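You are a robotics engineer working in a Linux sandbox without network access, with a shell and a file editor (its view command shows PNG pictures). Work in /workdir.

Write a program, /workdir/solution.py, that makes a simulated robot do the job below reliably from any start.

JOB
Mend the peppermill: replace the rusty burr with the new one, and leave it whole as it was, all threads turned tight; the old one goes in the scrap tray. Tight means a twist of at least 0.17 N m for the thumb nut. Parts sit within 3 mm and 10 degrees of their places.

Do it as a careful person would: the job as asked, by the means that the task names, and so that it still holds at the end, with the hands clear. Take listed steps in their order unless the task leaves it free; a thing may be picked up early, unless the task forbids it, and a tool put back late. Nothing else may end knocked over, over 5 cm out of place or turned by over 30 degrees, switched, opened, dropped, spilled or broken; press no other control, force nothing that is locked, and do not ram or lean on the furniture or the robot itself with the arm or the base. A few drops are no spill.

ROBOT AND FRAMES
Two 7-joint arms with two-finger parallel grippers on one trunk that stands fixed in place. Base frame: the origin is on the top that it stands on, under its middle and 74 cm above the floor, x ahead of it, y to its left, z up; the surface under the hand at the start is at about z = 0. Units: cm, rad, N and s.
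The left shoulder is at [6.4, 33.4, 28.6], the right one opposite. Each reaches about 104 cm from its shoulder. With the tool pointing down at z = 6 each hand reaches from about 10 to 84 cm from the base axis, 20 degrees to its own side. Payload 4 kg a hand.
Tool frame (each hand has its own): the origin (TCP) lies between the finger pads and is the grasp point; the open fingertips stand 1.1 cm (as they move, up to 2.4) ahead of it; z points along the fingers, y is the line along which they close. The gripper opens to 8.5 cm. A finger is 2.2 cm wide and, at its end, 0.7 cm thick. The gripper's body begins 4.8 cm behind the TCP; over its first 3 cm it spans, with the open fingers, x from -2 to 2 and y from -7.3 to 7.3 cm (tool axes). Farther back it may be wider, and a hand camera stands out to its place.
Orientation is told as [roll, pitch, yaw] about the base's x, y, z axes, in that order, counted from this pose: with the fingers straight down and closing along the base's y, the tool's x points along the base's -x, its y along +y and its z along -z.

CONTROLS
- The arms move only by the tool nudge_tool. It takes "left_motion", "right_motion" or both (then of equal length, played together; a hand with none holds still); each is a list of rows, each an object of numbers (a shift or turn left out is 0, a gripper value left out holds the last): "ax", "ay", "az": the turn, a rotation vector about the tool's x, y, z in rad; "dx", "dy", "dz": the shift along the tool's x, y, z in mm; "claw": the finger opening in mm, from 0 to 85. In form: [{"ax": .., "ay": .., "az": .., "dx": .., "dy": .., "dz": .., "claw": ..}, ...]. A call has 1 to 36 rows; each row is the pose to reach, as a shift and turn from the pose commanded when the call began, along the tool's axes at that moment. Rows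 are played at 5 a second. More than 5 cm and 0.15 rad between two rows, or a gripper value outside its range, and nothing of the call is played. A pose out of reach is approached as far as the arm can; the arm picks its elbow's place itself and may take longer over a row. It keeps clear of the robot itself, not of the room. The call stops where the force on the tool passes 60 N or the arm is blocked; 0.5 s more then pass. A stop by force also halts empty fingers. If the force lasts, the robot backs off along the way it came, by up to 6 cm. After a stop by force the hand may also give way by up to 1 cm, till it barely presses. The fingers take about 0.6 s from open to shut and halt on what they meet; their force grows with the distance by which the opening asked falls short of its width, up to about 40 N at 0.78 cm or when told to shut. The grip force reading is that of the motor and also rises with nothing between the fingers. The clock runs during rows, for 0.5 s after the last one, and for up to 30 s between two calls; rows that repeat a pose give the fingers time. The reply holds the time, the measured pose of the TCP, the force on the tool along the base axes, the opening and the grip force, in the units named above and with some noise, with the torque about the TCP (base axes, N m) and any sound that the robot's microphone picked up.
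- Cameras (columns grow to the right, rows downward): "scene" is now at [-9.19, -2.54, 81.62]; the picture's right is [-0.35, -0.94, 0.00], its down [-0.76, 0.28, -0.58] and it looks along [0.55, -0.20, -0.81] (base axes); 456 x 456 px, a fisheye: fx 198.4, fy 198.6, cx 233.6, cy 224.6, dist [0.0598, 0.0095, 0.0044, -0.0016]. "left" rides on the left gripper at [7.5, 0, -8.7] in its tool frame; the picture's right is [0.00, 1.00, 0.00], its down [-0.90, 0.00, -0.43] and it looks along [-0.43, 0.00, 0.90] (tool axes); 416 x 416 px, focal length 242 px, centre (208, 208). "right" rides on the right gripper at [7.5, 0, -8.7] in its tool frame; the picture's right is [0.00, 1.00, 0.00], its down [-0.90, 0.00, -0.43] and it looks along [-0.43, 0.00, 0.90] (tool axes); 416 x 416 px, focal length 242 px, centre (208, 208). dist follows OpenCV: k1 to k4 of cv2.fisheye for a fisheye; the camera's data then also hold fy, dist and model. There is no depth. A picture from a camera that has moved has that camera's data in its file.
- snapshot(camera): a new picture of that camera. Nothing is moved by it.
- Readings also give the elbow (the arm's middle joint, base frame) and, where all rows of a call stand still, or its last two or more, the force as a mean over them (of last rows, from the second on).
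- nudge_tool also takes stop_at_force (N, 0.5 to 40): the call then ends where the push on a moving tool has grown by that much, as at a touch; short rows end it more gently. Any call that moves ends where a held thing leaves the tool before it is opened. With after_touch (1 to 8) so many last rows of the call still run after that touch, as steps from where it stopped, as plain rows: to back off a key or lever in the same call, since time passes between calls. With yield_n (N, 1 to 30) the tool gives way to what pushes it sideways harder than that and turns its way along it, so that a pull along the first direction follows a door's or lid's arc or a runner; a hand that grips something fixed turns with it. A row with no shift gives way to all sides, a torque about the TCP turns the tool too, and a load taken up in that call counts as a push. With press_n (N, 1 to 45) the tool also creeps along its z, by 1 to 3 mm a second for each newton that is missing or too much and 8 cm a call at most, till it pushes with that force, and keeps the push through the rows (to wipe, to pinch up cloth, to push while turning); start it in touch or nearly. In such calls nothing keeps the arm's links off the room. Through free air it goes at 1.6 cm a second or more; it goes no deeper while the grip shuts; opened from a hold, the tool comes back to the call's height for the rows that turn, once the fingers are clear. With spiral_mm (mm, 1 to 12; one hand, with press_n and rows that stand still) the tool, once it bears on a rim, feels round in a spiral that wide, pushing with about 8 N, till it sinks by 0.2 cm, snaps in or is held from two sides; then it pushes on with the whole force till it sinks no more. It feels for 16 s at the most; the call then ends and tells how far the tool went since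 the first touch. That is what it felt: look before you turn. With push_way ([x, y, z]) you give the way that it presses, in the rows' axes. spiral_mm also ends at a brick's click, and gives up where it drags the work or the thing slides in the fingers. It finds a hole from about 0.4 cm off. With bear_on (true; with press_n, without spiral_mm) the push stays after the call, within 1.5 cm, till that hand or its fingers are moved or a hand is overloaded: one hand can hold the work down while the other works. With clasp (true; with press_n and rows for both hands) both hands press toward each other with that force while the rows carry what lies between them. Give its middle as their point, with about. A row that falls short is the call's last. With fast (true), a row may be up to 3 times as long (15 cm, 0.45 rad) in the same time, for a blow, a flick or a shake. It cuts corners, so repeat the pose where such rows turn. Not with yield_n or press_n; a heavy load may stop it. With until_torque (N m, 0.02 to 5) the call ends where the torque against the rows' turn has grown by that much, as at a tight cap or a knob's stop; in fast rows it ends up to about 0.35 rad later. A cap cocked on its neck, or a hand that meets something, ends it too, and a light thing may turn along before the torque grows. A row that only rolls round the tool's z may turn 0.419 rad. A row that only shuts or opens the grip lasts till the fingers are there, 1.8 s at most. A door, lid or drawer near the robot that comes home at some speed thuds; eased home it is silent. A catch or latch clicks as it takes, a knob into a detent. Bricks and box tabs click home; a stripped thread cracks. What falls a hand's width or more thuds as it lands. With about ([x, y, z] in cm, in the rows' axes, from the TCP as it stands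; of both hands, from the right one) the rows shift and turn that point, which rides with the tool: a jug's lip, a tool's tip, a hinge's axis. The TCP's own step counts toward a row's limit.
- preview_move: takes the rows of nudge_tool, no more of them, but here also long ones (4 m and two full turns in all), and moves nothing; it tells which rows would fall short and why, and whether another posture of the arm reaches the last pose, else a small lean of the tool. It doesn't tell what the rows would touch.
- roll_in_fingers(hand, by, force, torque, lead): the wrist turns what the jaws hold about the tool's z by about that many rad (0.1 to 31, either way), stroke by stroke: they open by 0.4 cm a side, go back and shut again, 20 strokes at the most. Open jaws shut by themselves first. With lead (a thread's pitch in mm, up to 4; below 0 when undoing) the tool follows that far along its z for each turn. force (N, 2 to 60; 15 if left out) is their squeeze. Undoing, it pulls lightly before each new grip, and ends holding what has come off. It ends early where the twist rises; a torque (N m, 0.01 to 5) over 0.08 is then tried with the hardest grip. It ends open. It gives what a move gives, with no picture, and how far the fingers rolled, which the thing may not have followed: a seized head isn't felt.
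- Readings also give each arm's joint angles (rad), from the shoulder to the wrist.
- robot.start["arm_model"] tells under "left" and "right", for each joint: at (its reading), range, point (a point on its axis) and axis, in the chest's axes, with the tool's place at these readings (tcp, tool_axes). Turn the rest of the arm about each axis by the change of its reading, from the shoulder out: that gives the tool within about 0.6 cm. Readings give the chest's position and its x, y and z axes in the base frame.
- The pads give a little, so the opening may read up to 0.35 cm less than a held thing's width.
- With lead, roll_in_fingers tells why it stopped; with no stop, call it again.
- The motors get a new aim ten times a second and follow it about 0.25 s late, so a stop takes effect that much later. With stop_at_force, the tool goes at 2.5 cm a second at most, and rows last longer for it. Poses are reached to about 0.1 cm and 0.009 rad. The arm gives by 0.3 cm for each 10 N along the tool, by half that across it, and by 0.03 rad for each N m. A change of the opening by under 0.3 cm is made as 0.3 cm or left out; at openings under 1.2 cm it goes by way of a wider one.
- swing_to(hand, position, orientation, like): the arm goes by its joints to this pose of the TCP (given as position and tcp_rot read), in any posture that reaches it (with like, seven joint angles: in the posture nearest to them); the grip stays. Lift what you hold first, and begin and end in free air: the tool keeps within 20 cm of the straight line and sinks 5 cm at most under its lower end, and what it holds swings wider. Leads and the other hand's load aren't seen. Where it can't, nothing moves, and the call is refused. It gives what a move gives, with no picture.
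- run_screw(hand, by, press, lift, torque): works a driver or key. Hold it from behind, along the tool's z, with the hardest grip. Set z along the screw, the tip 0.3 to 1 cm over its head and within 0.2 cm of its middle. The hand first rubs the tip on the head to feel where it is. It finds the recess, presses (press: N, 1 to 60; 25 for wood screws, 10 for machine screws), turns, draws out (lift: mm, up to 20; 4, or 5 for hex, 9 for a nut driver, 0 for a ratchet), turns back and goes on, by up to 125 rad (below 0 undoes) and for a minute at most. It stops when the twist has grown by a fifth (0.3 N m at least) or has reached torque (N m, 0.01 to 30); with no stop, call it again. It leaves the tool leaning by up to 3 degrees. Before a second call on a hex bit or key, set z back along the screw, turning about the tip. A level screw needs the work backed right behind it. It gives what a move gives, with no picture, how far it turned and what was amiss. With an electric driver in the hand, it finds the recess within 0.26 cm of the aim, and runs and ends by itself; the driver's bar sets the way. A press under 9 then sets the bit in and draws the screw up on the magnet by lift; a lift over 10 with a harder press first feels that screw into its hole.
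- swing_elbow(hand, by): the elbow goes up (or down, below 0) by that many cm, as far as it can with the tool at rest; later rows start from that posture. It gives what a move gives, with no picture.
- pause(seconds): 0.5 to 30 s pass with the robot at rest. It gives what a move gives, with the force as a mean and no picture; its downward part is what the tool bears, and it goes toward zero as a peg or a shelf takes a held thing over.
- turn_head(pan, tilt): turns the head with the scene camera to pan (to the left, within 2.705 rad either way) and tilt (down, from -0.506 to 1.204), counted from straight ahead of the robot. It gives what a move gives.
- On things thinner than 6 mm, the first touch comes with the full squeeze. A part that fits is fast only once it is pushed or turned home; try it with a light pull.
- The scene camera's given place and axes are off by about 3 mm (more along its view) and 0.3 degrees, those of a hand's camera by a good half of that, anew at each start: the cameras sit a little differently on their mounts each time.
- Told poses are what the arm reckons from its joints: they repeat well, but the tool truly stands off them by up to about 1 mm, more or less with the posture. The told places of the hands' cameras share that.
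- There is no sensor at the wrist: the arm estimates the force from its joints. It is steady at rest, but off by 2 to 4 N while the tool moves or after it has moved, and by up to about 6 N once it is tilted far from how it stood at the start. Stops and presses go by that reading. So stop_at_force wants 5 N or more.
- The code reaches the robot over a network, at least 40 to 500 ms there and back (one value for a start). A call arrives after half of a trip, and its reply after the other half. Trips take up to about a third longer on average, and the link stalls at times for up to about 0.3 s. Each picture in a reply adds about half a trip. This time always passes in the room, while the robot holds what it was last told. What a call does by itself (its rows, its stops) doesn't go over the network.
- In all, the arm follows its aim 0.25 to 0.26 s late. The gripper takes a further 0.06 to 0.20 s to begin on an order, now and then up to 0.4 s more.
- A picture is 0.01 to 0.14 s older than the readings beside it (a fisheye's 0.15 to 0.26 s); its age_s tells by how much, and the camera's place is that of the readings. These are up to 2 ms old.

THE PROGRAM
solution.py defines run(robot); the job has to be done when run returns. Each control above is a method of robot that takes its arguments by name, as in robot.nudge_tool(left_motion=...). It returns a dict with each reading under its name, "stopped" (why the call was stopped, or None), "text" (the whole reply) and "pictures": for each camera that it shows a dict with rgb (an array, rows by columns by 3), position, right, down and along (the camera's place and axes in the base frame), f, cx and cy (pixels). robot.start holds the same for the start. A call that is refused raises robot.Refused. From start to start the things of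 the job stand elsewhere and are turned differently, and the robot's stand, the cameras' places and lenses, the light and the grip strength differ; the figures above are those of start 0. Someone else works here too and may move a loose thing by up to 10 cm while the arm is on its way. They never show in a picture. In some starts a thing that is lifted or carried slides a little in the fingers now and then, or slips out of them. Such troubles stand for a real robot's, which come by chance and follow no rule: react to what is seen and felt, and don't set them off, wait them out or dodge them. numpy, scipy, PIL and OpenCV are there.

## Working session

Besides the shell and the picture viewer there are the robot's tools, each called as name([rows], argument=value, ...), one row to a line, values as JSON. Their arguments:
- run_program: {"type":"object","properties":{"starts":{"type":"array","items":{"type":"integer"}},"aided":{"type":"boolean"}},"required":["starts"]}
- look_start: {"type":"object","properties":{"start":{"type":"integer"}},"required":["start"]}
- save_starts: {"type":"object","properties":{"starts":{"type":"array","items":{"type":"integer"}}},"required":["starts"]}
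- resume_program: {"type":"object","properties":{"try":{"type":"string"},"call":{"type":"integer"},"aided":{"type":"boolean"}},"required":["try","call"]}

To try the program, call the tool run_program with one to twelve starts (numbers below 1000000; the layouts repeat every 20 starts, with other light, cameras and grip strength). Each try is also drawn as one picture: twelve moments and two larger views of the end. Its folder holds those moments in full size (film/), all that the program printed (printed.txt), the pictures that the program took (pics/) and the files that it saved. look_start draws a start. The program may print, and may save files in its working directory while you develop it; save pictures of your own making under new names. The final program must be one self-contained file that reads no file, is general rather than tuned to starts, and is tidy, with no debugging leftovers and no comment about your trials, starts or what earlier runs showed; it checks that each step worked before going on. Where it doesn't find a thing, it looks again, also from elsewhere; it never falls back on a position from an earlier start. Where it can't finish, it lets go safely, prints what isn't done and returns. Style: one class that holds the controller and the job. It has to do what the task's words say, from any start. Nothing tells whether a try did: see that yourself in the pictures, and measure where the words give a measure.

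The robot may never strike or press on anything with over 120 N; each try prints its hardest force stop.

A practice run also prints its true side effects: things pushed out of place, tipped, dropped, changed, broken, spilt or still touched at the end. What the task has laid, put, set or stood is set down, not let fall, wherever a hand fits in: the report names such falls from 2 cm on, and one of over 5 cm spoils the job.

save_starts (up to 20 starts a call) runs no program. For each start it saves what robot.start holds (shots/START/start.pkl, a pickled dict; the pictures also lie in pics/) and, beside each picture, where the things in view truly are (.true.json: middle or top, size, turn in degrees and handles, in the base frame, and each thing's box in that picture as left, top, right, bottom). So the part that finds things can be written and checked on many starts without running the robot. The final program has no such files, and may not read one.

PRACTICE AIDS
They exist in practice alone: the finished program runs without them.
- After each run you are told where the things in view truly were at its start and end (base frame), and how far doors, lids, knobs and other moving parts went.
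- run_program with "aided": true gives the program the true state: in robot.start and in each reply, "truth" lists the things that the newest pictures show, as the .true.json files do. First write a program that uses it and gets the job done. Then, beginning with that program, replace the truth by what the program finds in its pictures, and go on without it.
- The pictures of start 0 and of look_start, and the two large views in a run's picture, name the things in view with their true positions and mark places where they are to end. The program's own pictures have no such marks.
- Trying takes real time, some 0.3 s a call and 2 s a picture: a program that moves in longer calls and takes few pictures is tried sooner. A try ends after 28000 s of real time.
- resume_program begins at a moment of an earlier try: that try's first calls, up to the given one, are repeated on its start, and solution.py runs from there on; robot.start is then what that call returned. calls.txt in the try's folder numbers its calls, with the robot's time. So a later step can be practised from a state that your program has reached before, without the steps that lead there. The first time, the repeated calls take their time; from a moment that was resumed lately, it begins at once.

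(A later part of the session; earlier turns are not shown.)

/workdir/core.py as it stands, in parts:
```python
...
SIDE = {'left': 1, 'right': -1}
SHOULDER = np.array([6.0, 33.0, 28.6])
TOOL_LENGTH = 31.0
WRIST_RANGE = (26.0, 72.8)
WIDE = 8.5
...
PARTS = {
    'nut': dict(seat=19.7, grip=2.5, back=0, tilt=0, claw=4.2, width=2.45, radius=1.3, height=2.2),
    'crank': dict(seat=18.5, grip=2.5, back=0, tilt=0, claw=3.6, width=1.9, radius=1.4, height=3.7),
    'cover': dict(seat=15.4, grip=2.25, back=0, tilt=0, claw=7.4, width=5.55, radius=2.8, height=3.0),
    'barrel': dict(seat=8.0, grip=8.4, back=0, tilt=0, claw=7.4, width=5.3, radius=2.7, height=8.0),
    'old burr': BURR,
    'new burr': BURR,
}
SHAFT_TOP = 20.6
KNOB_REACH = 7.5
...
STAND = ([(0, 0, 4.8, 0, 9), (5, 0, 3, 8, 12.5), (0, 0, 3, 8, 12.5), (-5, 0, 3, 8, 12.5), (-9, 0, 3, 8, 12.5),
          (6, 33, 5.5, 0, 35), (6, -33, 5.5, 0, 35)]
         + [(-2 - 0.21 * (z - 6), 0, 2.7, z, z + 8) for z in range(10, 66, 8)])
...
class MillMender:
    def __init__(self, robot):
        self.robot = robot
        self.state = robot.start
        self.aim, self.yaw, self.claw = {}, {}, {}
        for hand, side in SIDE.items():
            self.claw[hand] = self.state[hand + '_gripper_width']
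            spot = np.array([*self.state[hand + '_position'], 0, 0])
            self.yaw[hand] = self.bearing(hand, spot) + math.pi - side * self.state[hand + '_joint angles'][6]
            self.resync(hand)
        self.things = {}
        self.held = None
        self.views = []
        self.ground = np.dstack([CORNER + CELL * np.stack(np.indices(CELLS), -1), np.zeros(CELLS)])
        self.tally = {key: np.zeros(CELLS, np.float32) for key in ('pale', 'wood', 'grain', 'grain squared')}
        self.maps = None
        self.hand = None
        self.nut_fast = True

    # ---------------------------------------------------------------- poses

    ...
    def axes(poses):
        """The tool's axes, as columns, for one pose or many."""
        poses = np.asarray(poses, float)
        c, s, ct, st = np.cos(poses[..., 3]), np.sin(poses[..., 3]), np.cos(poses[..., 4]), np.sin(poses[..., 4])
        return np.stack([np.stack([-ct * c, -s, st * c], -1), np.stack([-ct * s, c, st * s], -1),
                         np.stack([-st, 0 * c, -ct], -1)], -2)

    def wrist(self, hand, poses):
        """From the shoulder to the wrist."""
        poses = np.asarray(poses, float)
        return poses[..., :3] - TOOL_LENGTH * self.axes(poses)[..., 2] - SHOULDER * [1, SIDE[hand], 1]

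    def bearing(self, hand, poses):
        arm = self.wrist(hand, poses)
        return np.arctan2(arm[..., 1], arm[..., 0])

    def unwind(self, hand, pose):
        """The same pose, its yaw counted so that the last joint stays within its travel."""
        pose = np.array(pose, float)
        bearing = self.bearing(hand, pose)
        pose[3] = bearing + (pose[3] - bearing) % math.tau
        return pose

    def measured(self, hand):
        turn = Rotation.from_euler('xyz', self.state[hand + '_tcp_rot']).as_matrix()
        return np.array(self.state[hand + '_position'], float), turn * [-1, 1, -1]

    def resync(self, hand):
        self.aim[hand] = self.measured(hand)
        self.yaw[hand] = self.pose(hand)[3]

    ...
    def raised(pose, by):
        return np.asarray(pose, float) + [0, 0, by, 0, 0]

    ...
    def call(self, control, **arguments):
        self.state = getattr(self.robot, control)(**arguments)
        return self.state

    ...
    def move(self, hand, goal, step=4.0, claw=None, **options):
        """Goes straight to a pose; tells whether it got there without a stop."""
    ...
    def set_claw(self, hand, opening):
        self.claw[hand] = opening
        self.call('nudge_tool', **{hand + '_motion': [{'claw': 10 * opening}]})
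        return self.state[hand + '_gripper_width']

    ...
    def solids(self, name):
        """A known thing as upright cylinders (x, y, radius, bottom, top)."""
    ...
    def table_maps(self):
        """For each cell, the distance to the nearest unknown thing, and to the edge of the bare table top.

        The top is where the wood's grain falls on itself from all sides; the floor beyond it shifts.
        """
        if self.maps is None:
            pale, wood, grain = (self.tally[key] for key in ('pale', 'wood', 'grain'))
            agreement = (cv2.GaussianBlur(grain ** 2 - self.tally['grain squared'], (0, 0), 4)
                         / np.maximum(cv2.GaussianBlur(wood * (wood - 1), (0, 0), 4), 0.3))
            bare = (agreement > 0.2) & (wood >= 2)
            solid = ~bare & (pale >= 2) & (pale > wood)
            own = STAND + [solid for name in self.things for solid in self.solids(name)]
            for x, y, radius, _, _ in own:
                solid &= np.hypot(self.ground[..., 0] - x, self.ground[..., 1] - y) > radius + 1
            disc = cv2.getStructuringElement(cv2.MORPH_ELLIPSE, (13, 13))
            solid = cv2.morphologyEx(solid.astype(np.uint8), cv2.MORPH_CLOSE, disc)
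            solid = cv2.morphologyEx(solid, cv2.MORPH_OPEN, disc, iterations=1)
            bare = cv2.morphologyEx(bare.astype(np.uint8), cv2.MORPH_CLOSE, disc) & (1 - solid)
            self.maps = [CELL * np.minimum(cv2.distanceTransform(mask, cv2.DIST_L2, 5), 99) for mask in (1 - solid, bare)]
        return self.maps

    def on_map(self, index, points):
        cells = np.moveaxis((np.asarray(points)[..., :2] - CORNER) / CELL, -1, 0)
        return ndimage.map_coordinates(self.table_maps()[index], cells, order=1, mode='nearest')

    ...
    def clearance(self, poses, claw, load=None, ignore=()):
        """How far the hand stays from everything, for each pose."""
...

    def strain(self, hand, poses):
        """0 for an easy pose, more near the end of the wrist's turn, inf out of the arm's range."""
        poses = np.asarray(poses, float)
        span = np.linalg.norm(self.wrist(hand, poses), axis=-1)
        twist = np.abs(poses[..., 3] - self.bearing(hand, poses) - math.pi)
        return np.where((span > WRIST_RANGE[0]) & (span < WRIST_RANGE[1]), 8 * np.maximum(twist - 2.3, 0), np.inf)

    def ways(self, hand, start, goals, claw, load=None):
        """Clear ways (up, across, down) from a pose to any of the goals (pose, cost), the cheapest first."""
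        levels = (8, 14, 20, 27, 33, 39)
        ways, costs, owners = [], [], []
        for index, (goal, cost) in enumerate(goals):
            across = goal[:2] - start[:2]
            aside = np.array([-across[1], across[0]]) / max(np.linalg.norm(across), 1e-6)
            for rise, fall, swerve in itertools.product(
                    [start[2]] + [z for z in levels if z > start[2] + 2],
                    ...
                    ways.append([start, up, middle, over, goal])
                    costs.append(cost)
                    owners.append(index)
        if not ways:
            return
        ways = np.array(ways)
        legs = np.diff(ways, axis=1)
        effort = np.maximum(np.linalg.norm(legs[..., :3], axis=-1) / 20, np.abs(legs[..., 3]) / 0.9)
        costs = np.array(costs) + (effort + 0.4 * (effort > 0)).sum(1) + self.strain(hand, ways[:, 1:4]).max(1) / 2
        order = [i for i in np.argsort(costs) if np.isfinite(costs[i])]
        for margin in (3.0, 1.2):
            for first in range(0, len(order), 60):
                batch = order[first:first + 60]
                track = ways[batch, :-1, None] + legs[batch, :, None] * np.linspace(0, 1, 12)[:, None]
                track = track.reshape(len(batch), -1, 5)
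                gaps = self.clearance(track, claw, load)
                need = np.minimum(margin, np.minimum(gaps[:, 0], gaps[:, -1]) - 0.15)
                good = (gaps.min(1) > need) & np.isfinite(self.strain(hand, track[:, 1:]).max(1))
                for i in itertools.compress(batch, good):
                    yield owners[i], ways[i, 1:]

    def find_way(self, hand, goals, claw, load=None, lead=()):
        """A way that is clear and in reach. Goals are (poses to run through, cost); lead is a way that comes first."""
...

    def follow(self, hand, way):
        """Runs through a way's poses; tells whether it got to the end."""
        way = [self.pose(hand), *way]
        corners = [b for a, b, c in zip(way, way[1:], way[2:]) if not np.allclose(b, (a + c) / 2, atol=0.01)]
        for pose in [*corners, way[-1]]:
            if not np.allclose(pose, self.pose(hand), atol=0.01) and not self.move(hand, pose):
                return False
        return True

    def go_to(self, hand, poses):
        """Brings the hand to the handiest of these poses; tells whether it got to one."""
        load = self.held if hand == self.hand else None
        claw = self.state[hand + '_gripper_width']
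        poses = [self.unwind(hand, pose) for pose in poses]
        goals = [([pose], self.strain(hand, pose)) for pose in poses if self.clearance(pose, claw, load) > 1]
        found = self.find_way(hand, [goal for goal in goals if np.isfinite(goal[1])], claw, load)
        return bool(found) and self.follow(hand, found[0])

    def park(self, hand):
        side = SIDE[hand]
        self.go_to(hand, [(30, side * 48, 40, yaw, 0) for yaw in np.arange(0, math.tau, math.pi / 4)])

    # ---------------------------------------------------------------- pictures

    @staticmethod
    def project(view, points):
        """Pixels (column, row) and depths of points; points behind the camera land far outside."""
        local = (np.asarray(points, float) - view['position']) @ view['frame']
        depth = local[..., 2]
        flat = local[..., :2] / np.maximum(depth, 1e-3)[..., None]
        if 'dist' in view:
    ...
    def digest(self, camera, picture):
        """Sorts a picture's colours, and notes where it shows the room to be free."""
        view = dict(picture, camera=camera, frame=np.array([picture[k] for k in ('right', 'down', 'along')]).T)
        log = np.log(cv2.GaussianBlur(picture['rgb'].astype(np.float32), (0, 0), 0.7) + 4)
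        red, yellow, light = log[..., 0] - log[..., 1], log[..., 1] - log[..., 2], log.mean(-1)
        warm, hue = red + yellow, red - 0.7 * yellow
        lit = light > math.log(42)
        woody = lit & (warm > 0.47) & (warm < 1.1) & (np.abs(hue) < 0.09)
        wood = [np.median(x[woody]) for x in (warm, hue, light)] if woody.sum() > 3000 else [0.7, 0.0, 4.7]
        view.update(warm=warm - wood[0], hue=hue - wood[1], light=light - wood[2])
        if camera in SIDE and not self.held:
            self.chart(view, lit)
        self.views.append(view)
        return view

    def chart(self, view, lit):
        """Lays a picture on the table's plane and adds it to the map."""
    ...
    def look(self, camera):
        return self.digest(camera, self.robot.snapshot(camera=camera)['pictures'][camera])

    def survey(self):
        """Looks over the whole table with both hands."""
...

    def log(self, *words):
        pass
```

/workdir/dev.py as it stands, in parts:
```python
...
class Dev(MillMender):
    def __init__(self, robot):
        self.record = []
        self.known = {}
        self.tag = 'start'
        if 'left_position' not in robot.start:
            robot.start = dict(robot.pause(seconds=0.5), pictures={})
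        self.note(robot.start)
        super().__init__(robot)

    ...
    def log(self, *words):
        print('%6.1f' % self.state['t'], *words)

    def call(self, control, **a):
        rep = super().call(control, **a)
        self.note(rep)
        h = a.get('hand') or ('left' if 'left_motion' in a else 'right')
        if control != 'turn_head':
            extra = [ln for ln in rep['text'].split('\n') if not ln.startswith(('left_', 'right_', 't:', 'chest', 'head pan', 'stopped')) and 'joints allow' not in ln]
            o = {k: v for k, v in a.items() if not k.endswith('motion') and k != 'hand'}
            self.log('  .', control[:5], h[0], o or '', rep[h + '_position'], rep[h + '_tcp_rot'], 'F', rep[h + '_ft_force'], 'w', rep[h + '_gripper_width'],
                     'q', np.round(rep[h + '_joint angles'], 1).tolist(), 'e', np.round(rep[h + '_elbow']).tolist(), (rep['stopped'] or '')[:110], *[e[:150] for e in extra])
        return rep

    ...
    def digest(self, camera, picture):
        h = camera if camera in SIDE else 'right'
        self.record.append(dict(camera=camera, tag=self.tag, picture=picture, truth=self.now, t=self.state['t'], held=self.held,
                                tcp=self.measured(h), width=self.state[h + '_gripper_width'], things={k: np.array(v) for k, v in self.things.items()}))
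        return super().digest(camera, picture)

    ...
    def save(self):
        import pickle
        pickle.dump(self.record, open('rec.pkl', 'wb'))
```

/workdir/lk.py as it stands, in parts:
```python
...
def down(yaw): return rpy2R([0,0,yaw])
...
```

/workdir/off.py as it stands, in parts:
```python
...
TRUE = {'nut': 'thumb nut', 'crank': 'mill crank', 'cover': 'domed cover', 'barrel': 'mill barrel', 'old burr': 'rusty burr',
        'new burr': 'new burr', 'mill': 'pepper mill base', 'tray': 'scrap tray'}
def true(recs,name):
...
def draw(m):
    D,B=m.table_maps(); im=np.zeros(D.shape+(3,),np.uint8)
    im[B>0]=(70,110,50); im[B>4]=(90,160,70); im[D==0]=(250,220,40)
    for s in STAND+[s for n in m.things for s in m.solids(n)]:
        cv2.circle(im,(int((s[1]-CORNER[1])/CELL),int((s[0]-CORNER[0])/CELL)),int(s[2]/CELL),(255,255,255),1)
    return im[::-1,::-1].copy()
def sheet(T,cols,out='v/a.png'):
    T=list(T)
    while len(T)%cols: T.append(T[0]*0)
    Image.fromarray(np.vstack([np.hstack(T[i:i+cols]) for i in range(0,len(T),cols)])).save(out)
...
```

View /workdir/v/a.png

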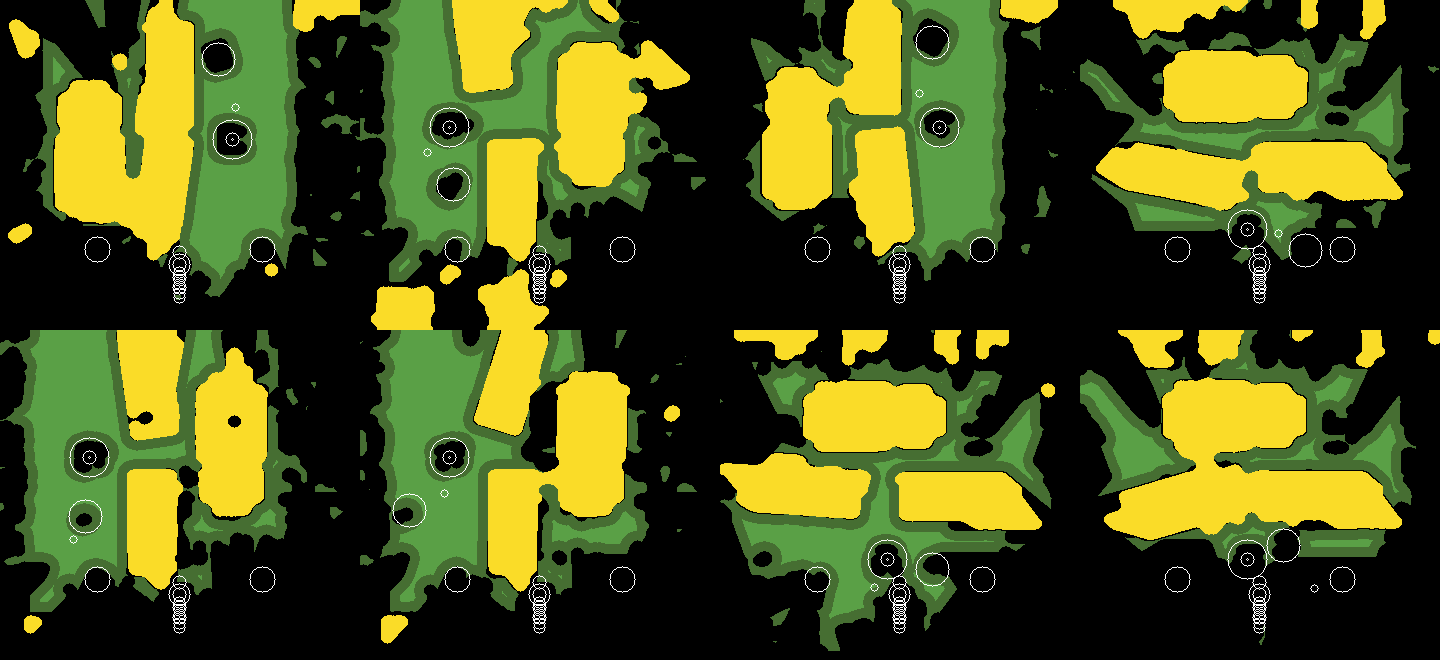

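```bash
cd /workdir; python - <<'E'
s=open('core.py').read()
def rep(a,b):
    global s
    assert s.count(a)==1,(s.count(a),a)
    s=s.replace(a,b)
def cut(a,b,new):
    global s
    i=s.index(a); j=s.index(b,i) if b else len(s); s=s[:i]+new+s[j:]
rep("bare = (agreement > 0.2) & (wood >= 2)","bare = (agreement > 0.15 + 0.5 / np.maximum(wood, 1)) & (wood >= 2)")
rep("bare = cv2.morphologyEx(bare.astype(np.uint8), cv2.MORPH_CLOSE, disc) & (1 - solid)","bare = cv2.morphologyEx(bare.astype(np.uint8), cv2.MORPH_OPEN, disc)\n            bare = cv2.morphologyEx(bare, cv2.MORPH_CLOSE, disc) & (1 - solid)")
rep("""        if camera in SIDE and not self.held:
            self.chart(view, lit)
        self.views.append(view)
""","""        if camera in SIDE and not self.held and view['position'][2] > 28 and all(
                np.linalg.norm(view['position'] - place) > 6 for place in self.charted):
            self.charted.append(view['position'])
            self.chart(view, lit)
        self.views.append(view)
""")
rep("        self.maps = None\n        self.hand = None","        self.maps = None\n        self.charted = []\n        self.hand = None")
rep("        self.nut_fast = True\n","        self.nut_fast = True\n        self.home_yaw = {}\n")
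cut("    def follow","    def go_to",'''    def follow(self, hand, way):
        """Runs through a way's poses; tells whether it got to the end."""
        way = [self.pose(hand), *way]
        corners = [b for a, b, c in zip(way, way[1:], way[2:]) if not np.allclose(b, (a + c) / 2, atol=0.01)]
        for pose in [*corners, way[-1]]:
            if not np.allclose(pose, self.pose(hand), atol=0.01) and not self.move(hand, pose):
                return False
        return True

    def lift_elbow(self, hand):
        """Keeps the elbow well up, where the arm is out of everything's way."""
        arm = self.wrist(hand, self.pose(hand))
        span = np.linalg.norm(arm)
        spread = math.acos(np.clip((UPPER_ARM ** 2 + span ** 2 - FOREARM ** 2) / (2 * UPPER_ARM * span), -1, 1))
        sag = SHOULDER[2] + UPPER_ARM * math.sin(math.asin(arm[2] / span) + spread) - self.state[hand + '_elbow'][2]
        if sag > 7:
            self.call('swing_elbow', hand=hand, by=float(sag - 1))

''')
rep("WRIST_RANGE","UPPER_ARM, FOREARM = 42.1, 31.4\nWRIST_RANGE") if False else None
s=s.replace("WRIST_RANGE = (","UPPER_ARM, FOREARM = 42.1, 31.4\nWRIST_RANGE = (")
cut("    def log(self",None,'''    # ---------------------------------------------------------------- where to grip and where to put

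    def tool_pose(self, hand, where, yaw, tilt, offset):
        """The pose that has a part, held at this offset in the tool's frame, at a place."""
        pose = np.array([0, 0, 0, yaw, tilt], float)
        pose[:3] = where[:3] - self.axes(pose) @ offset
        return self.unwind(hand, pose)

    def grip_pose(self, hand, name, where, yaw):
        part = PARTS[name]
        offset = self.axes([0, 0, 0, 0, part['tilt']]).T @ [part['back'], 0, -part['grip']]
        return self.tool_pose(hand, where, yaw, part['tilt'], offset)

    def on_mill(self, name):
        return self.things[name][2] > 5 and np.linalg.norm(self.things[name][:2] - self.things['mill'][:2]) < 2

    def goal(self, hand, poses, claw, load, ignore, cost=0.0):
        """A goal of the planner, if the hand has room at each of its poses: as a list of one, else empty."""
        track = np.linspace(poses[0], poses[-1], 6)
        strain = self.strain(hand, track).max()
        if not np.isfinite(strain):
            return []
        gap = self.clearance(track, claw, load, ignore).min()
        return [(poses, cost + strain + 2 * max(0, 3.5 - gap))] if gap > 0.8 else []

    def grip_goals(self, hand, name):
        part, where = PARTS[name], self.things[name]
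        mounted = self.on_mill(name)
        ignore = [name] + [n for n in self.things if mounted and (n == 'mill' or n in PARTS and self.on_mill(n))]
        goals = []
        for turn in np.arange(0, math.tau, math.pi if name == 'crank' else math.pi / 8):
            grip = self.grip_pose(hand, name, where, where[3] - turn)
            top = max(where[2] + part['height'], SHAFT_TOP if mounted else 0)
            hover = self.raised(grip, top + (5.5 if part['tilt'] else 6.5) - grip[2])
            cost = 0.0
            if name == 'nut' and self.nut_fast:
                cost = 3 * abs(grip[3] - self.bearing(hand, grip) - math.pi)
            goals += self.goal(hand, [hover, grip], part['claw'], None, ignore, cost)
        return goals

    def put_goals(self, hand, load, target):
        """The ways to put a held part on the mill, in the tray or on a free spot of the table."""
        name = load['name']
        part, goals = PARTS[name], []
        yaws = np.arange(0, math.tau, math.pi / 8)
        if target == 'mill':
            seat = np.array([*self.things['mill'][:2], part['seat']])
            ignore = ['mill'] + [n for n in PARTS if n in self.things and self.on_mill(n)]
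            home = self.home_yaw.get(name, 0.0) + self.things['mill'][3] - load['turn']
            for turn in [0] if name == 'crank' else yaws:
                pose = self.tool_pose(hand, seat, home + turn, part['tilt'], load['offset'])
                cost = 20.0 * (turn > 0 and name in ('barrel', 'cover'))
                if name == 'nut':
                    cost = 3 * abs(pose[3] - self.bearing(hand, pose) - math.pi)
                hover = self.raised(pose, SHAFT_TOP + 2.5 - part['seat'])
                goals += self.goal(hand, [hover, pose], part['claw'], load, ignore, cost)
        elif target == 'tray':
            tray = self.things['tray']
            for yaw, short in itertools.product(yaws, (0, 1.5)):
                where = [tray[0] - short * math.cos(yaw), tray[1] - short * math.sin(yaw), 0.4]
                pose = self.tool_pose(hand, where, yaw, part['tilt'], load['offset'])
                goals += self.goal(hand, [self.raised(pose, 5), pose], part['claw'], load, ['tray'], 2 * short)
        else:
            for spot, cost in self.free_spots(hand, name):
                options = []
                for yaw in yaws[::2]:
                    knob = spot + KNOB_REACH * np.array([math.cos(yaw + load['turn']), math.sin(yaw + load['turn'])])
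                    if name != 'crank' or self.room_at(knob) > 3.5:
                        pose = self.tool_pose(hand, [*spot, 0], yaw, part['tilt'], load['offset'])
                        options += self.goal(hand, [self.raised(pose, 4), pose], part['claw'] + 0.6, load, [], cost)
                goals += sorted(options, key=lambda goal: goal[1] + abs(goal[0][0][3] - self.yaw[hand]) / 0.9)[:2]
        return goals

    def room_at(self, points, skip=None):
        """How much bare table lies round points."""
        room = self.on_map(1, np.atleast_2d(points))
        known = [solid for name in self.things if name != skip and not (self.held and name == self.held['name'])
                 for solid in self.solids(name)]
        for x, y, radius, bottom, _ in STAND + known:
            if bottom < 10:
                room = np.minimum(room, np.linalg.norm(np.atleast_2d(points) - [x, y], axis=-1) - radius)
        return room

    def free_spots(self, hand, name):
        """Spots on the bare table, near the mill and out of the way of the burr and the tray, with their costs."""
        points = self.ground[::3, ::3, :2].reshape(-1, 2)
        room = self.room_at(points, name) - PARTS[name]['radius']
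        from_mill = np.linalg.norm(points - self.things['mill'][:2], axis=1)
        from_shoulder = np.linalg.norm(points - SHOULDER[:2] * [1, SIDE[hand]], axis=1)
        cost = from_mill / 8 + 1.2 * np.maximum(5.5 - room, 0) + 0.4 * np.maximum(9 - self.on_map(0, points), 0)
        cost += 0.4 * np.maximum(np.abs(from_shoulder - 50) - 14, 0)
        for other in ('new burr', 'tray'):
            keep_off = 21 if name == 'barrel' else 14
            cost += 0.5 * np.maximum(keep_off - np.linalg.norm(points - self.things[other][:2], axis=1), 0)
        cost[(room < 2.2) | (from_shoulder < 27) | (from_shoulder > 70)] = np.inf
        spots = []
        while len(spots) < 10 and np.isfinite(cost.min()):
            best = cost.argmin()
            spots.append((points[best], cost[best]))
            cost[np.linalg.norm(points - points[best], axis=1) < 4.5] = np.inf
        return spots

    def load_of(self, name, pose):
        """How a part lies in a hand that grips it at a pose."""
        where = self.things[name]
        return dict(name=name, offset=self.axes(pose).T @ (where[:3] - pose[:3]), turn=where[3] - pose[3])

    def lifted(self, name, grip):
        return self.raised(grip, SHAFT_TOP + 2.5 - self.things[name][2] if self.on_mill(name) else 4)

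    def plan_fetch(self, name, target):
        """Chooses a hand and a grip that serve both for taking a part and for putting it down."""
        for hand in sorted(SIDE, key=lambda h: h != self.hand):
            goals = self.grip_goals(hand, name)
            if goals and hand != self.hand:
                self.park(self.hand)
                self.hand = hand
            for _ in range(3):
                found = self.find_way(hand, goals, WIDE)
                if not found:
                    break
                way, (_, grip) = found
                load = self.load_of(name, grip)
                lead = [*way, grip, self.lifted(name, grip)]
                if self.find_way(hand, self.put_goals(hand, load, target), PARTS[name]['width'], load, lead):
                    return way, grip
                goals = [goal for goal in goals if goal[0][1] is not grip]
        return None

    # ---------------------------------------------------------------- taking and putting

    def feel_down(self, to, force=6.0, step=0.45):
        """Sinks gently till the hand touches something or its TCP is at this height; gives the height reached."""
        pose = self.pose(self.hand)
        self.move(self.hand, self.raised(pose, to - pose[2]), step=step, stop_at_force=force)
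        return self.state[self.hand + '_position'][2]

    def rise(self, by, step=3.0, **options):
        return self.move(self.hand, self.raised(self.pose(self.hand), by), step=step, **options)

    def holding(self):
        """Whether the fingers still have the part; forgets it if not."""
        if self.held and abs(self.state[self.hand + '_gripper_width'] - PARTS[self.held['name']]['width']) > 0.6:
            self.log('LOST', self.held['name'])
            self.held = None
        return self.held is not None

    def take(self, name, target):
        """Grips a part where it is and lifts it; tells whether it is in the hand."""
        part = PARTS[name]
        plan = self.plan_fetch(name, target)
        if not plan:
            raise RuntimeError(f'neither hand finds a way to move the {name}')
        hand, (way, grip) = self.hand, plan
        if self.claw[hand] < WIDE - 0.1:
            self.set_claw(hand, WIDE)
        if not self.follow(hand, way):
            return False
        self.lift_elbow(hand)
        expected = self.things[name].copy()
        if not self.spot(name) or np.linalg.norm((self.things[name] - expected)[:3]) > 1.2:
            return False
        swing = math.remainder(self.things[name][3] - expected[3], math.tau) if name == 'crank' else 0
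        if abs(swing) > 0.3:
            return False
        grip = self.grip_pose(hand, name, self.things[name], grip[3] + swing)
        above = self.things[name][2] + part['height'] + 3.2
        if part['tilt'] and self.on_mill(name):
            above = SHAFT_TOP + 3.5
        self.move(hand, self.raised(grip, above - grip[2]), step=1.5, claw=part['claw'])
        if part['tilt']:
            self.feel_down(grip[2] + 0.4, force=9)
            floor = self.feel_down(grip[2] - 0.6, force=5, step=0.12)
            arrived = abs(floor + 0.2 - grip[2]) < 0.45
            self.rise(floor + 0.2 - self.pose(hand)[2])
        else:
            arrived = self.feel_down(grip[2], force=9) < grip[2] + 0.25
        if arrived and name == 'nut' and self.nut_fast:
            self.unscrew()
        elif arrived:
            self.set_claw(hand, 0)
        if arrived:
            place = self.measured(hand)[0]
            self.held = self.load_of(name, np.array([*place, *self.pose(hand)[3:]]))
            self.held['offset'][1] = 0
            if name == 'nut':
                self.held['offset'][2] = part['grip']
            self.gripped(name)
        if not self.holding():
            self.set_claw(hand, part['claw'] + 0.8)
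            self.rise(above + 3 - self.pose(hand)[2])
            return False
        self.move(hand, self.lifted(name, self.pose(hand)), step=1.0)
        self.lifted_hook(name)
        return self.holding()

    def bring(self, target):
        """Carries the held part to hang over its target; gives the pose to put it down at, or None."""
        for _ in range(4):
            goals = self.put_goals(self.hand, self.held, target)
            found = self.find_way(self.hand, goals, self.state[self.hand + '_gripper_width'], self.held)
            if not found:
                return None
            way, (_, pose) = found
            arrived = self.follow(self.hand, way)
            if not self.holding():
                return None
            self.lift_elbow(self.hand)
            if arrived and self.target_in_place(target):
                return pose
        return None

    def release(self):
        """Lets go of the part where it stands, and backs off upward."""
        name, hand = self.held['name'], self.hand
        place, frame = self.measured(hand)
        self.things[name] = np.array([*(place + frame @ self.held['offset']), self.pose(hand)[3] + self.held['turn']])
        self.held = None
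        part = PARTS[name]
        self.set_claw(hand, part['claw'])
        top = max(self.things[name][2] + part['height'], SHAFT_TOP if self.on_mill(name) else 0)
        self.rise(top + 3.5 - place[2], step=1.5)
        self.rise(3, claw=WIDE)

    def set_down(self, target):
        name = self.held['name']
        pose = self.bring(target)
        if pose is None:
            return False
        self.rise(pose[2] + 2.0 - self.pose(self.hand)[2])
        self.feel_down(pose[2] - 1.0, step=0.3)
        if not self.holding():
            return False
        self.release()
        return self.spot(name)

    def mount(self):
        """Threads the held part onto the shaft and lets it go on its seat."""
        name, hand = self.held['name'], self.hand
        if self.bring('mill') is None:
            return False
        seat = np.array([*self.things['mill'][:2], PARTS[name]['seat']])
        pose = self.tool_pose(hand, seat, *self.pose(hand)[3:], self.held['offset'])
        rest = pose[2] + (0.6 if name == 'nut' else 0)
        self.move(hand, self.raised(pose, SHAFT_TOP + 1.0 - seat[2]), step=1.0)
        height = self.feel_down(rest - 0.6, force=5)
        for _ in range(3):
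            if height < rest + 0.3 or not self.holding():
                break
            way = self.aim[hand][1].T @ [0, 0, -1]
            self.call('nudge_tool', **{hand + '_motion': [{}] * 2}, press_n=6, spiral_mm=4, push_way=way.tolist())
            self.resync(hand)
            height = self.feel_down(rest - 0.6, force=5)
        self.log('MOUNT', name, round(height - rest, 2))
        if not self.holding():
            return False
        if name == 'nut':
            self.tighten()
        self.release()
        return self.spot(name) and abs(self.things[name][2] - seat[2]) < 0.25

    def unscrew(self):
        for _ in range(8):
            reply = self.call('roll_in_fingers', hand=self.hand, by=-25.0, force=25.0, lead=-1.0)
            self.resync(self.hand)
            if 'come off' in (reply['stopped'] or ''):
                self.nut_fast = False
                return
        raise RuntimeError('the thumb nut does not come off')

    def tighten(self):
        for _ in range(6):
            reply = self.call('roll_in_fingers', hand=self.hand, by=25.0, force=20.0, lead=1.0, torque=0.25)
            self.resync(self.hand)
            if reply['stopped']:
                return

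    def transfer(self, name, target):
        self.log('TRANSFER', name, target)
        for _ in range(6):
            if self.take(name, target) and (self.mount() if target == 'mill' else self.set_down(target)):
                return
            if self.held:
                raise RuntimeError(f'no way to bring the {name} to the {target}')
            self.search(name)
        raise RuntimeError(f'the {name} did not get to the {target}')

    def mend(self):
        self.survey()
        self.find_mill()
        self.find_loose()
        for name in ('nut', 'crank', 'cover', 'barrel'):
            self.transfer(name, 'table')
        self.transfer('old burr', 'tray')
        for name in ('new burr', 'barrel', 'cover', 'crank', 'nut'):
            self.transfer(name, 'mill')
        self.park(self.hand)

    def log(self, *words):
        pass
''')
open('core.py','w').write(s)
d=open('dev.py').read()
d=d.replace("""        print('%6.1f' % self.state['t'], *words)""","""        print('%6.1f' % self.state['t'], *words, file=self.file, flush=True)""").replace("        self.record = []\n","        self.record = []\n        self.file = open('log.txt', 'w')\n")
d=d.replace("held=self.held,","held=self.held and dict(self.held), hand=self.hand,")
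d=d.replace("(rep['stopped'] or '')[:110], *[e[:150] for e in extra])","(rep['stopped'] or '').replace('stopped in row','').replace('the force on the tool changed by as much as was asked','TOUCH').split('; the comm')[0][:110], *[e[:150] for e in extra], self.inhand())")
d+='''
    def inhand(self):
        if not getattr(self, 'held', None):
            return ''
        t = [t for t in self.now if t['name'] == TRUE[self.held['name']]]
        if not t:
            return '[?]'
        p, R = self.measured(self.hand)
        return '[in hand %s tilt %s]' % (np.round(R.T @ (self.true(self.held['name'])[:3] - p) - self.held['offset'], 2).tolist(), t[0]['tilt'])


class Aided(Dev):
    def find_mill(self):
        self.things['mill'] = mill = self.true('mill')
        for n in ('nut', 'crank', 'cover', 'barrel', 'old burr'):
            self.things[n] = np.array([*mill[:2], PARTS[n]['seat'], mill[3]])
        self.hand = hand = 'left' if mill[1] > 10 else 'right'
        self.park('left' if hand == 'right' else 'right')
        self.tag = 'mill'
        for k in (0, 1, 2, 3):
            p = np.array([*mill[:2], 31.5, 0, 0])
            p[3] = self.bearing(hand, p) + math.pi / 4 * (1 + 2 * k)
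            if self.go_to(hand, [p]):
                self.look(hand)

    def find_loose(self):
        for n in ('new burr', 'tray'):
            self.things[n] = self.true(n)

    def spot(self, name):
        self.tag = 'spot ' + name
        self.look(self.hand)
        before = self.things[name].copy()
        self.things[name] = self.true(name)
        self.things['mill'] = self.true('mill')
        t = self.known[TRUE[name]]
        if self.on_mill(name) and name == 'crank' and abs(self.things[name][2] - 18.5) < 0.4:
            self.things[name][2] = 18.5
        self.log('SPOT', name, np.round(self.things[name], 2), 'was', np.round(before, 2), 'tilt', t['tilt'], 'mill', np.round(self.things['mill'], 2))
        return True

    def search(self, name):
        self.tag = 'search ' + name
        if self.pose(self.hand)[2] < 20:
            self.rise(20 - self.pose(self.hand)[2])
        self.set_claw(self.hand, WIDE)
        self.call('pause', seconds=1)
        self.look('scene')
        self.spot(name)
        if self.known[TRUE[name]]['tilt'] > 20:
            raise RuntimeError('toppled ' + name)

    def gripped(self, name):
        if 'burr' in name or name == 'crank':
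            self.tag = 'gripped ' + name
            self.look(self.hand)

    def lifted_hook(self, name):
        pass

    def target_in_place(self, target):
        name = self.held['name']
        self.tag = 'over %s %s' % (target, name)
        self.look(self.hand)
        self.log('OVER', target, self.inhand())
        p, R = self.measured(self.hand)
        self.held['offset'] = R.T @ (self.true(name)[:3] - p)
        if target != 'table':
            before, self.things[target] = self.things[target], self.true(target)
            if np.linalg.norm((before - self.things[target])[:2]) > 0.5:
                self.log('MOVED', target, before, self.things[target])
                return False
        return True
'''
open('dev.py','w').write(d)
E
cat > ex1.py <<'E'


def run(robot):
    m = Aided(robot)
    t0 = time.time()
    try:
        m.mend()
        print('done')
    except RuntimeError as e:
        print('FAILED', e)
    finally:
        m.save()
        print('real', round(time.time() - t0))
E
cat core.py dev.py ex1.py > solution.py; python -c "import solution"
cat > sim.py <<'E'
# kinematic dry run of the planner on recorded survey pictures
import sys, time, pickle, numpy as np, math
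import solution as S
from solution import *
import off, kin
class Fake:
    Refused=ValueError
    def __init__(s,k):
        s.start=pickle.load(open(f'shots/{k}/start.pkl','rb')); s.st={k:v for k,v in s.start.items() if k!='pictures'}; s.n=0
    def preview_move(s,**k): s.n+=1; return {'text':'ok'}
for run in sys.argv[1:]:
    recs=off.load(run); f=Fake(int(run.split('start')[1])); m=MillMender(f)
    for r in recs:
        if r['tag'] in ('start','mill'): m.digest(r['camera'],r['picture'])
    for n in ('mill','tray','new burr'): m.things[n]=off.true(recs[:12],n)
    mill=m.things['mill']
    for n in ('nut','crank','cover','barrel','old burr'): m.things[n]=np.array([*mill[:2],PARTS[n]['seat'],mill[3]])
    m.hand='left' if mill[1]>10 else 'right'; m.park=lambda h:None
    print(run)
    for name,target in [(n,'table') for n in ('nut','crank','cover','barrel')]+[('old burr','tray')]+[(n,'mill') for n in ('new burr','barrel','cover','crank','nut')]:
        t0=time.time(); p=m.plan_fetch(name,target)
        if not p: print('  no plan',name); break
        way,grip=p; h=m.hand; load=m.load_of(name,grip); L=m.lifted(name,grip); m.aim[h]=(L[:3],m.axes(L)); m.yaw[h]=L[3]; m.held=load
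        way2,(hv,pose)=m.find_way(h,m.put_goals(h,load,target),PARTS[name]['width'],load)
        m.things[name]=np.array([*(pose[:3]+m.axes(pose)@load['offset']),pose[3]+load['turn']]); m.held=None; m.nut_fast=False
        L=m.raised(pose,7 if target!='mill' else 28-pose[2]); m.aim[h]=(L[:3],m.axes(L)); m.yaw[h]=L[3]
        print('  ',name,h,np.round(grip,1),np.round(pose,1),'%.1fs'%(time.time()-t0))
        if name=='barrel' and target=='table': globals().setdefault('T',[]).append(off.draw(m))
off.sheet(T,4)
E
python sim.py 015_start{0,1,5,9,13,17}
```

```text
Traceback (most recent call last):
  File "/workdir/sim.py", line 5, in <module>
    import off, kin
  File "/workdir/kin.py", line 2, in <module>
    QMAX=np.array([3.054,2.199,3.054,2.531,3.054,2.042,3.054])
         ^^
NameError: name 'np' is not defined
```

```bash
cd /workdir; sed -i 's/import off, kin/import off/' sim.py; python sim.py 015_start{0,1,5,9,13,17} | cut -c1-150
```

```text
015_start0
   nut right [ 50.  -21.   22.2   3.5   0. ] [ 49.6 -36.    2.5   3.9   0. ] 0.3s
   crank right [ 50.  -21.   21.    3.1   0. ] [ 58.  -36.    2.5   2.4   0. ] 0.2s
   cover right [ 50.  -21.   17.6   2.    0. ] [ 35.2 -13.2   2.2   1.6   0. ] 0.3s
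   barrel right [ 50.  -21.   16.4   1.6   0. ] [ 40.  -34.8   8.4   2.4   0. ] 0.3s
   old burr right [ 50.2 -21.5  11.3   2.    0.6] [ 82.  -15.7   3.    1.2   0.6] 0.2s
   new burr right [ 63.6 -22.5   2.6   2.6   0.6] [ 50.6 -21.   11.3   3.1   0.6] 0.2s
   barrel right [ 40.  -34.8   8.4   3.5   0. ] [ 50.  -21.   16.4   2.7   0. ] 0.2s
   cover right [ 35.2 -13.2   2.2   2.    0. ] [ 50.  -21.   17.6   2.4   0. ] 0.2s
   crank right [ 58.  -36.    2.5   2.4   0. ] [ 50.  -21.   21.    3.1   0. ] 0.1s
   nut right [ 49.6 -36.    2.5   2.4   0. ] [ 50.  -21.   22.2   3.5   0. ] 0.2s
015_start1
   nut left [55.  36.  22.2  3.1  0. ] [66.4 45.6  2.5  3.1  0. ] 0.3s
   crank left [55.  36.  21.   3.1  0. ] [58.  51.6  2.5  2.4  0. ] 0.2s
   cover left [55.  36.  17.6  2.4  0. ] [59.2 12.   2.2  2.4  0. ] 0.3s
   barrel left [55.  36.  16.4  2.7  0. ] [66.4 54.   8.4  3.1  0. ] 0.3s
   old burr left [55.4 36.4 11.3  3.9  0.6] [32.4 35.1  3.   4.3  0.6] 0.2s
   new burr left [44.9 45.6  2.6  5.   0.6] [54.6 36.4 11.3  5.5  0.6] 0.2s
   barrel left [66.4 54.   8.4  5.1  0. ] [55.  36.  16.4  4.7  0. ] 0.2s
   cover left [59.2 12.   2.2  2.4  0. ] [55.  36.  17.6  2.4  0. ] 0.2s
   crank left [58.  51.6  2.5  2.4  0. ] [55.  36.  21.   3.1  0. ] 0.1s
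   nut left [66.4 45.6  2.5  3.9  0. ] [55.  36.  22.2  3.1  0. ] 0.2s
015_start5
   nut right [ 55.  -16.   22.2   3.5   0. ] [ 40.  -15.6   2.5   3.9   0. ] 0.3s
   crank right [ 55.  -16.   21.    3.1   0. ] [ 67.6 -24.    2.5   3.1   0. ] 0.3s
   cover right [ 55.  -16.   17.6   2.7   0. ] [ 42.4 -26.4   2.2   3.1   0. ] 0.3s
   barrel right [ 55.  -16.   16.4   3.5   0. ] [ 54.4 -32.4   8.4   3.9   0. ] 0.3s
   old burr right [ 55.5 -15.8  11.3   3.5   0.6] [ 87.2 -12.1   3.    5.9   0.6] 0.2s
  no plan new burr
015_start9
   nut left [55.  36.  22.2  3.1  0. ] [65.2 46.8  2.5  3.1  0. ] 0.3s
   crank left [55.  36.  21.   3.1  0. ] [55.6 51.6  2.5  3.1  0. ] 0.2s
   cover left [55.  36.  17.6  3.5  0. ] [71.2 34.8  2.2  3.9  0. ] 0.3s
   barrel left [55.  36.  16.4  3.1  0. ] [64.  55.2  8.4  2.4  0. ] 0.3s
   old burr left [55.6 36.  11.3  3.1  0.6] [31.9 37.7  3.   2.7  0.6] 0.2s
   new burr left [22.8 42.6  2.6  2.9  0.6] [55.4 36.4 11.3  3.9  0.6] 0.2s
   barrel left [64.  55.2  8.4  3.9  0. ] [55.  36.  16.4  4.7  0. ] 0.2s
   cover left [71.2 34.8  2.2  3.9  0. ] [55.  36.  17.6  3.5  0. ] 0.2s
   crank left [55.6 51.6  2.5  3.1  0. ] [55.  36.  21.   3.1  0. ] 0.1s
   nut left [65.2 46.8  2.5  3.9  0. ] [55.  36.  22.2  3.1  0. ] 0.2s
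015_start13
   nut left [55.  36.  22.2  3.1  0. ] [65.2 46.8  2.5  3.1  0. ] 0.3s
   crank left [55.  36.  21.   3.1  0. ] [55.6 51.6  2.5  2.4  0. ] 0.2s
   cover left [55.  36.  17.6  2.4  0. ] [71.2 38.4  2.2  3.1  0. ] 0.3s
   barrel left [55.  36.  16.4  3.5  0. ] [65.2 55.2  8.4  3.1  0. ] 0.3s
   old burr left [55.4 36.4 11.3  3.9  0.6] [34.1 52.1  3.   2.7  0.6] 0.2s
   new burr left [41.1 38.3  2.6  3.8  0.6] [55.2 36.5 11.3  4.3  0.6] 0.2s
   barrel left [65.2 55.2  8.4  4.3  0. ] [55.  36.  16.4  4.7  0. ] 0.2s
   cover left [71.2 38.4  2.2  5.5  0. ] [55.  36.  17.6  4.7  0. ] 0.2s
   crank left [55.6 51.6  2.5  5.5  0. ] [55.  36.  21.   6.3  0. ] 0.1s
   nut left [65.2 46.8  2.5  4.7  0. ] [55.  36.  22.2  3.1  0. ] 0.2s
015_start17
   nut right [14.   5.  22.2  4.7  0. ] [18.4 20.4  2.5  3.9  0. ] 0.3s
   crank right [14.   5.  21.   4.7  0. ] [-3.2 22.8  2.5  6.3  0. ] 0.2s
   cover right [14.   5.  17.6  6.7  0. ] [19.6 30.   2.2  3.9  0. ] 0.3s
   barrel right [14.   5.  16.4  3.5  0. ] [30.4  8.4  8.4  3.1  0. ] 0.6s
   old burr right [14.5  5.2 11.3  3.5  0.6] [ 10.8 -12.6   3.    3.9   0.6] 0.2s
   new burr right [ 2.4 10.5  2.6  5.6  0.6] [14.   5.6 11.3  4.7  0.6] 0.3s
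   barrel right [30.4  8.4  8.4  5.5  0. ] [14.   5.  16.4  5.9  0. ] 0.2s
   cover right [19.6 30.   2.2  4.3  0. ] [14.   5.  17.6  7.1  0. ] 0.3s
   crank right [-3.2 22.8  2.5  6.3  0. ] [14.   5.  21.   4.7  0. ] 0.1s
   nut right [18.4 20.4  2.5  4.3  0. ] [14.   5.  22.2  4.3  0. ] 0.2s
```

View /workdir/v/a.png

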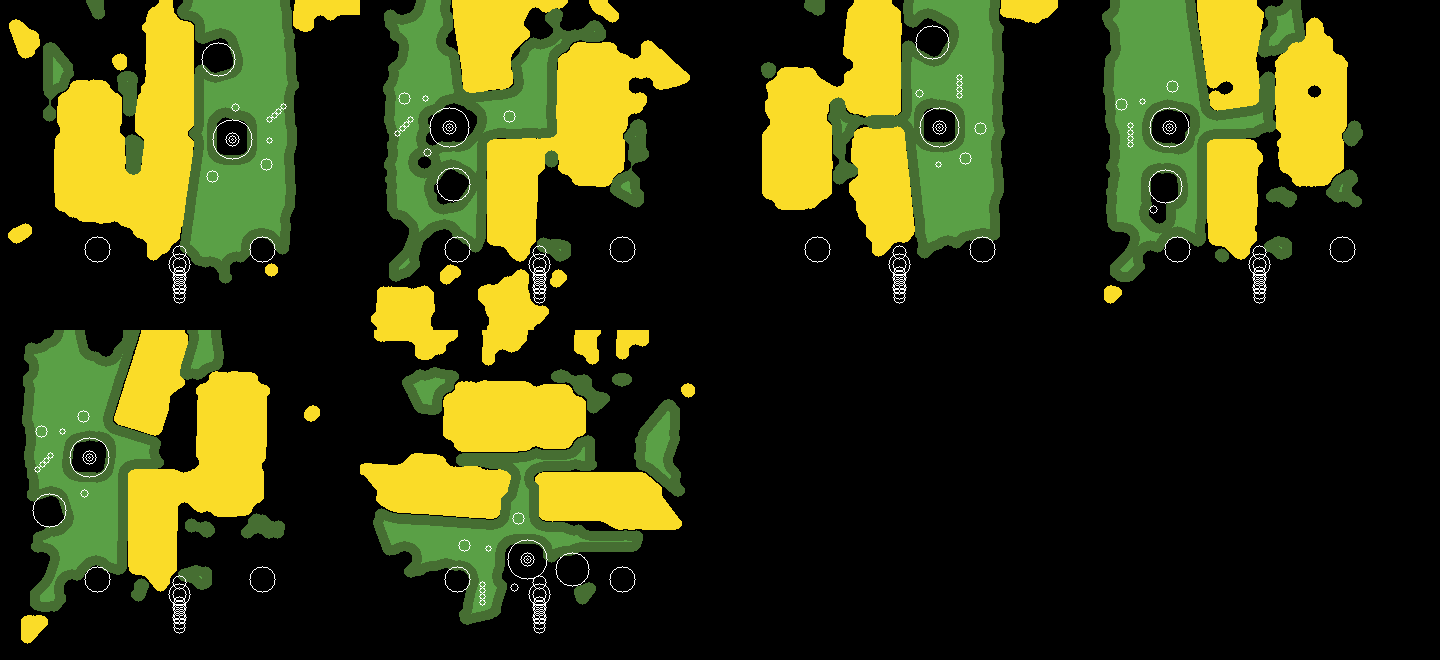

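```bash
cd /workdir; cat > ed.py <<'E'
class Ed:
    def __init__(s,f): s.f=f; s.s=open(f).read()
    def rep(s,a,b):
        assert s.s.count(a)==1,(s.s.count(a),a); s.s=s.s.replace(a,b)
    def cut(s,a,b,new):
        i=s.s.index(a); j=s.s.index(b,i) if b else len(s.s); s.s=s.s[:i]+new+s.s[j:]
    def save(s): open(s.f,'w').write(s.s)
E
python - <<'E'
from ed import Ed
e=Ed('core.py')
e.cut("    def strain(self","    def ways",'''    def overreach(self, hand, poses):
        span = np.linalg.norm(self.wrist(hand, poses), axis=-1)
        return np.maximum(0, np.maximum(WRIST_RANGE[0] - span, span - WRIST_RANGE[1]))

    def strain(self, hand, poses):
        """0 for an easy pose, more near the end of the wrist's turn or beyond the arm's range."""
        twist = np.abs(np.asarray(poses)[..., 3] - self.bearing(hand, poses) - math.pi)
        return 8 * np.maximum(twist - 2.3, 0) + 20 * self.overreach(hand, poses)

''')
e.rep("self.strain(hand, ways[:, 1:4]).max(1) / 2","self.strain(hand, ways[:, 1:4]).sum(1) / 3")
e.rep("order = [i for i in np.argsort(costs) if np.isfinite(costs[i])]","beyond = self.overreach(hand, ways).max(1) > self.overreach(hand, start)\n        order = [i for i in np.argsort(costs) if not beyond[i]]")
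e.rep("""                good = (gaps.min(1) > need) & np.isfinite(self.strain(hand, track[:, 1:]).max(1))
                for i in itertools.compress(batch, good):""","""                for i in itertools.compress(batch, gaps.min(1) > need):""")
e.rep("""        goals = [([pose], self.strain(hand, pose)) for pose in poses if self.clearance(pose, claw, load) > 1]
        found = self.find_way(hand, [goal for goal in goals if np.isfinite(goal[1])], claw, load)""","""        found = self.find_way(hand, [goal for pose in poses for goal in self.goal(hand, [pose], claw, load)], claw, load)""")
e.rep("def goal(self, hand, poses, claw, load, ignore, cost=0.0):","def goal(self, hand, poses, claw, load, ignore=(), cost=0.0):")
e.rep("""        strain = self.strain(hand, track).max()
        if not np.isfinite(strain):
            return []
""","""        if self.overreach(hand, track).max() > 0:
            return []
""")
e.rep("cost + strain + 2 * max(0, 3.5 - gap))]","cost + self.strain(hand, track).max() + 2.5 * max(0, 3.5 - gap))]")
e.save()
E
cat core.py dev.py ex1.py > solution.py; python sim.py 015_start5 | cut -c1-150 | tail -6
```

```text
   old burr right [ 55.5 -15.8  11.3   3.5   0.6] [ 88.6 -12.9   3.    6.3   0.6] 0.2s
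   new burr right [68.5 -8.4  2.6  1.3  0.6] [ 55.2 -16.5  11.3   2.    0.6] 0.2s
   barrel right [ 54.4 -32.4   8.4   2.    0. ] [ 55.  -16.   16.4   1.6   0. ] 0.2s
   cover right [ 42.4 -26.4   2.2   1.6   0. ] [ 55.  -16.   17.6   1.2   0. ] 0.2s
   crank right [ 67.6 -24.    2.5   3.1   0. ] [ 55.  -16.   21.    3.1   0. ] 0.1s
   nut right [ 40.  -15.6   2.5   3.9   0. ] [ 55.  -16.   22.2   3.5   0. ] 0.2s
```

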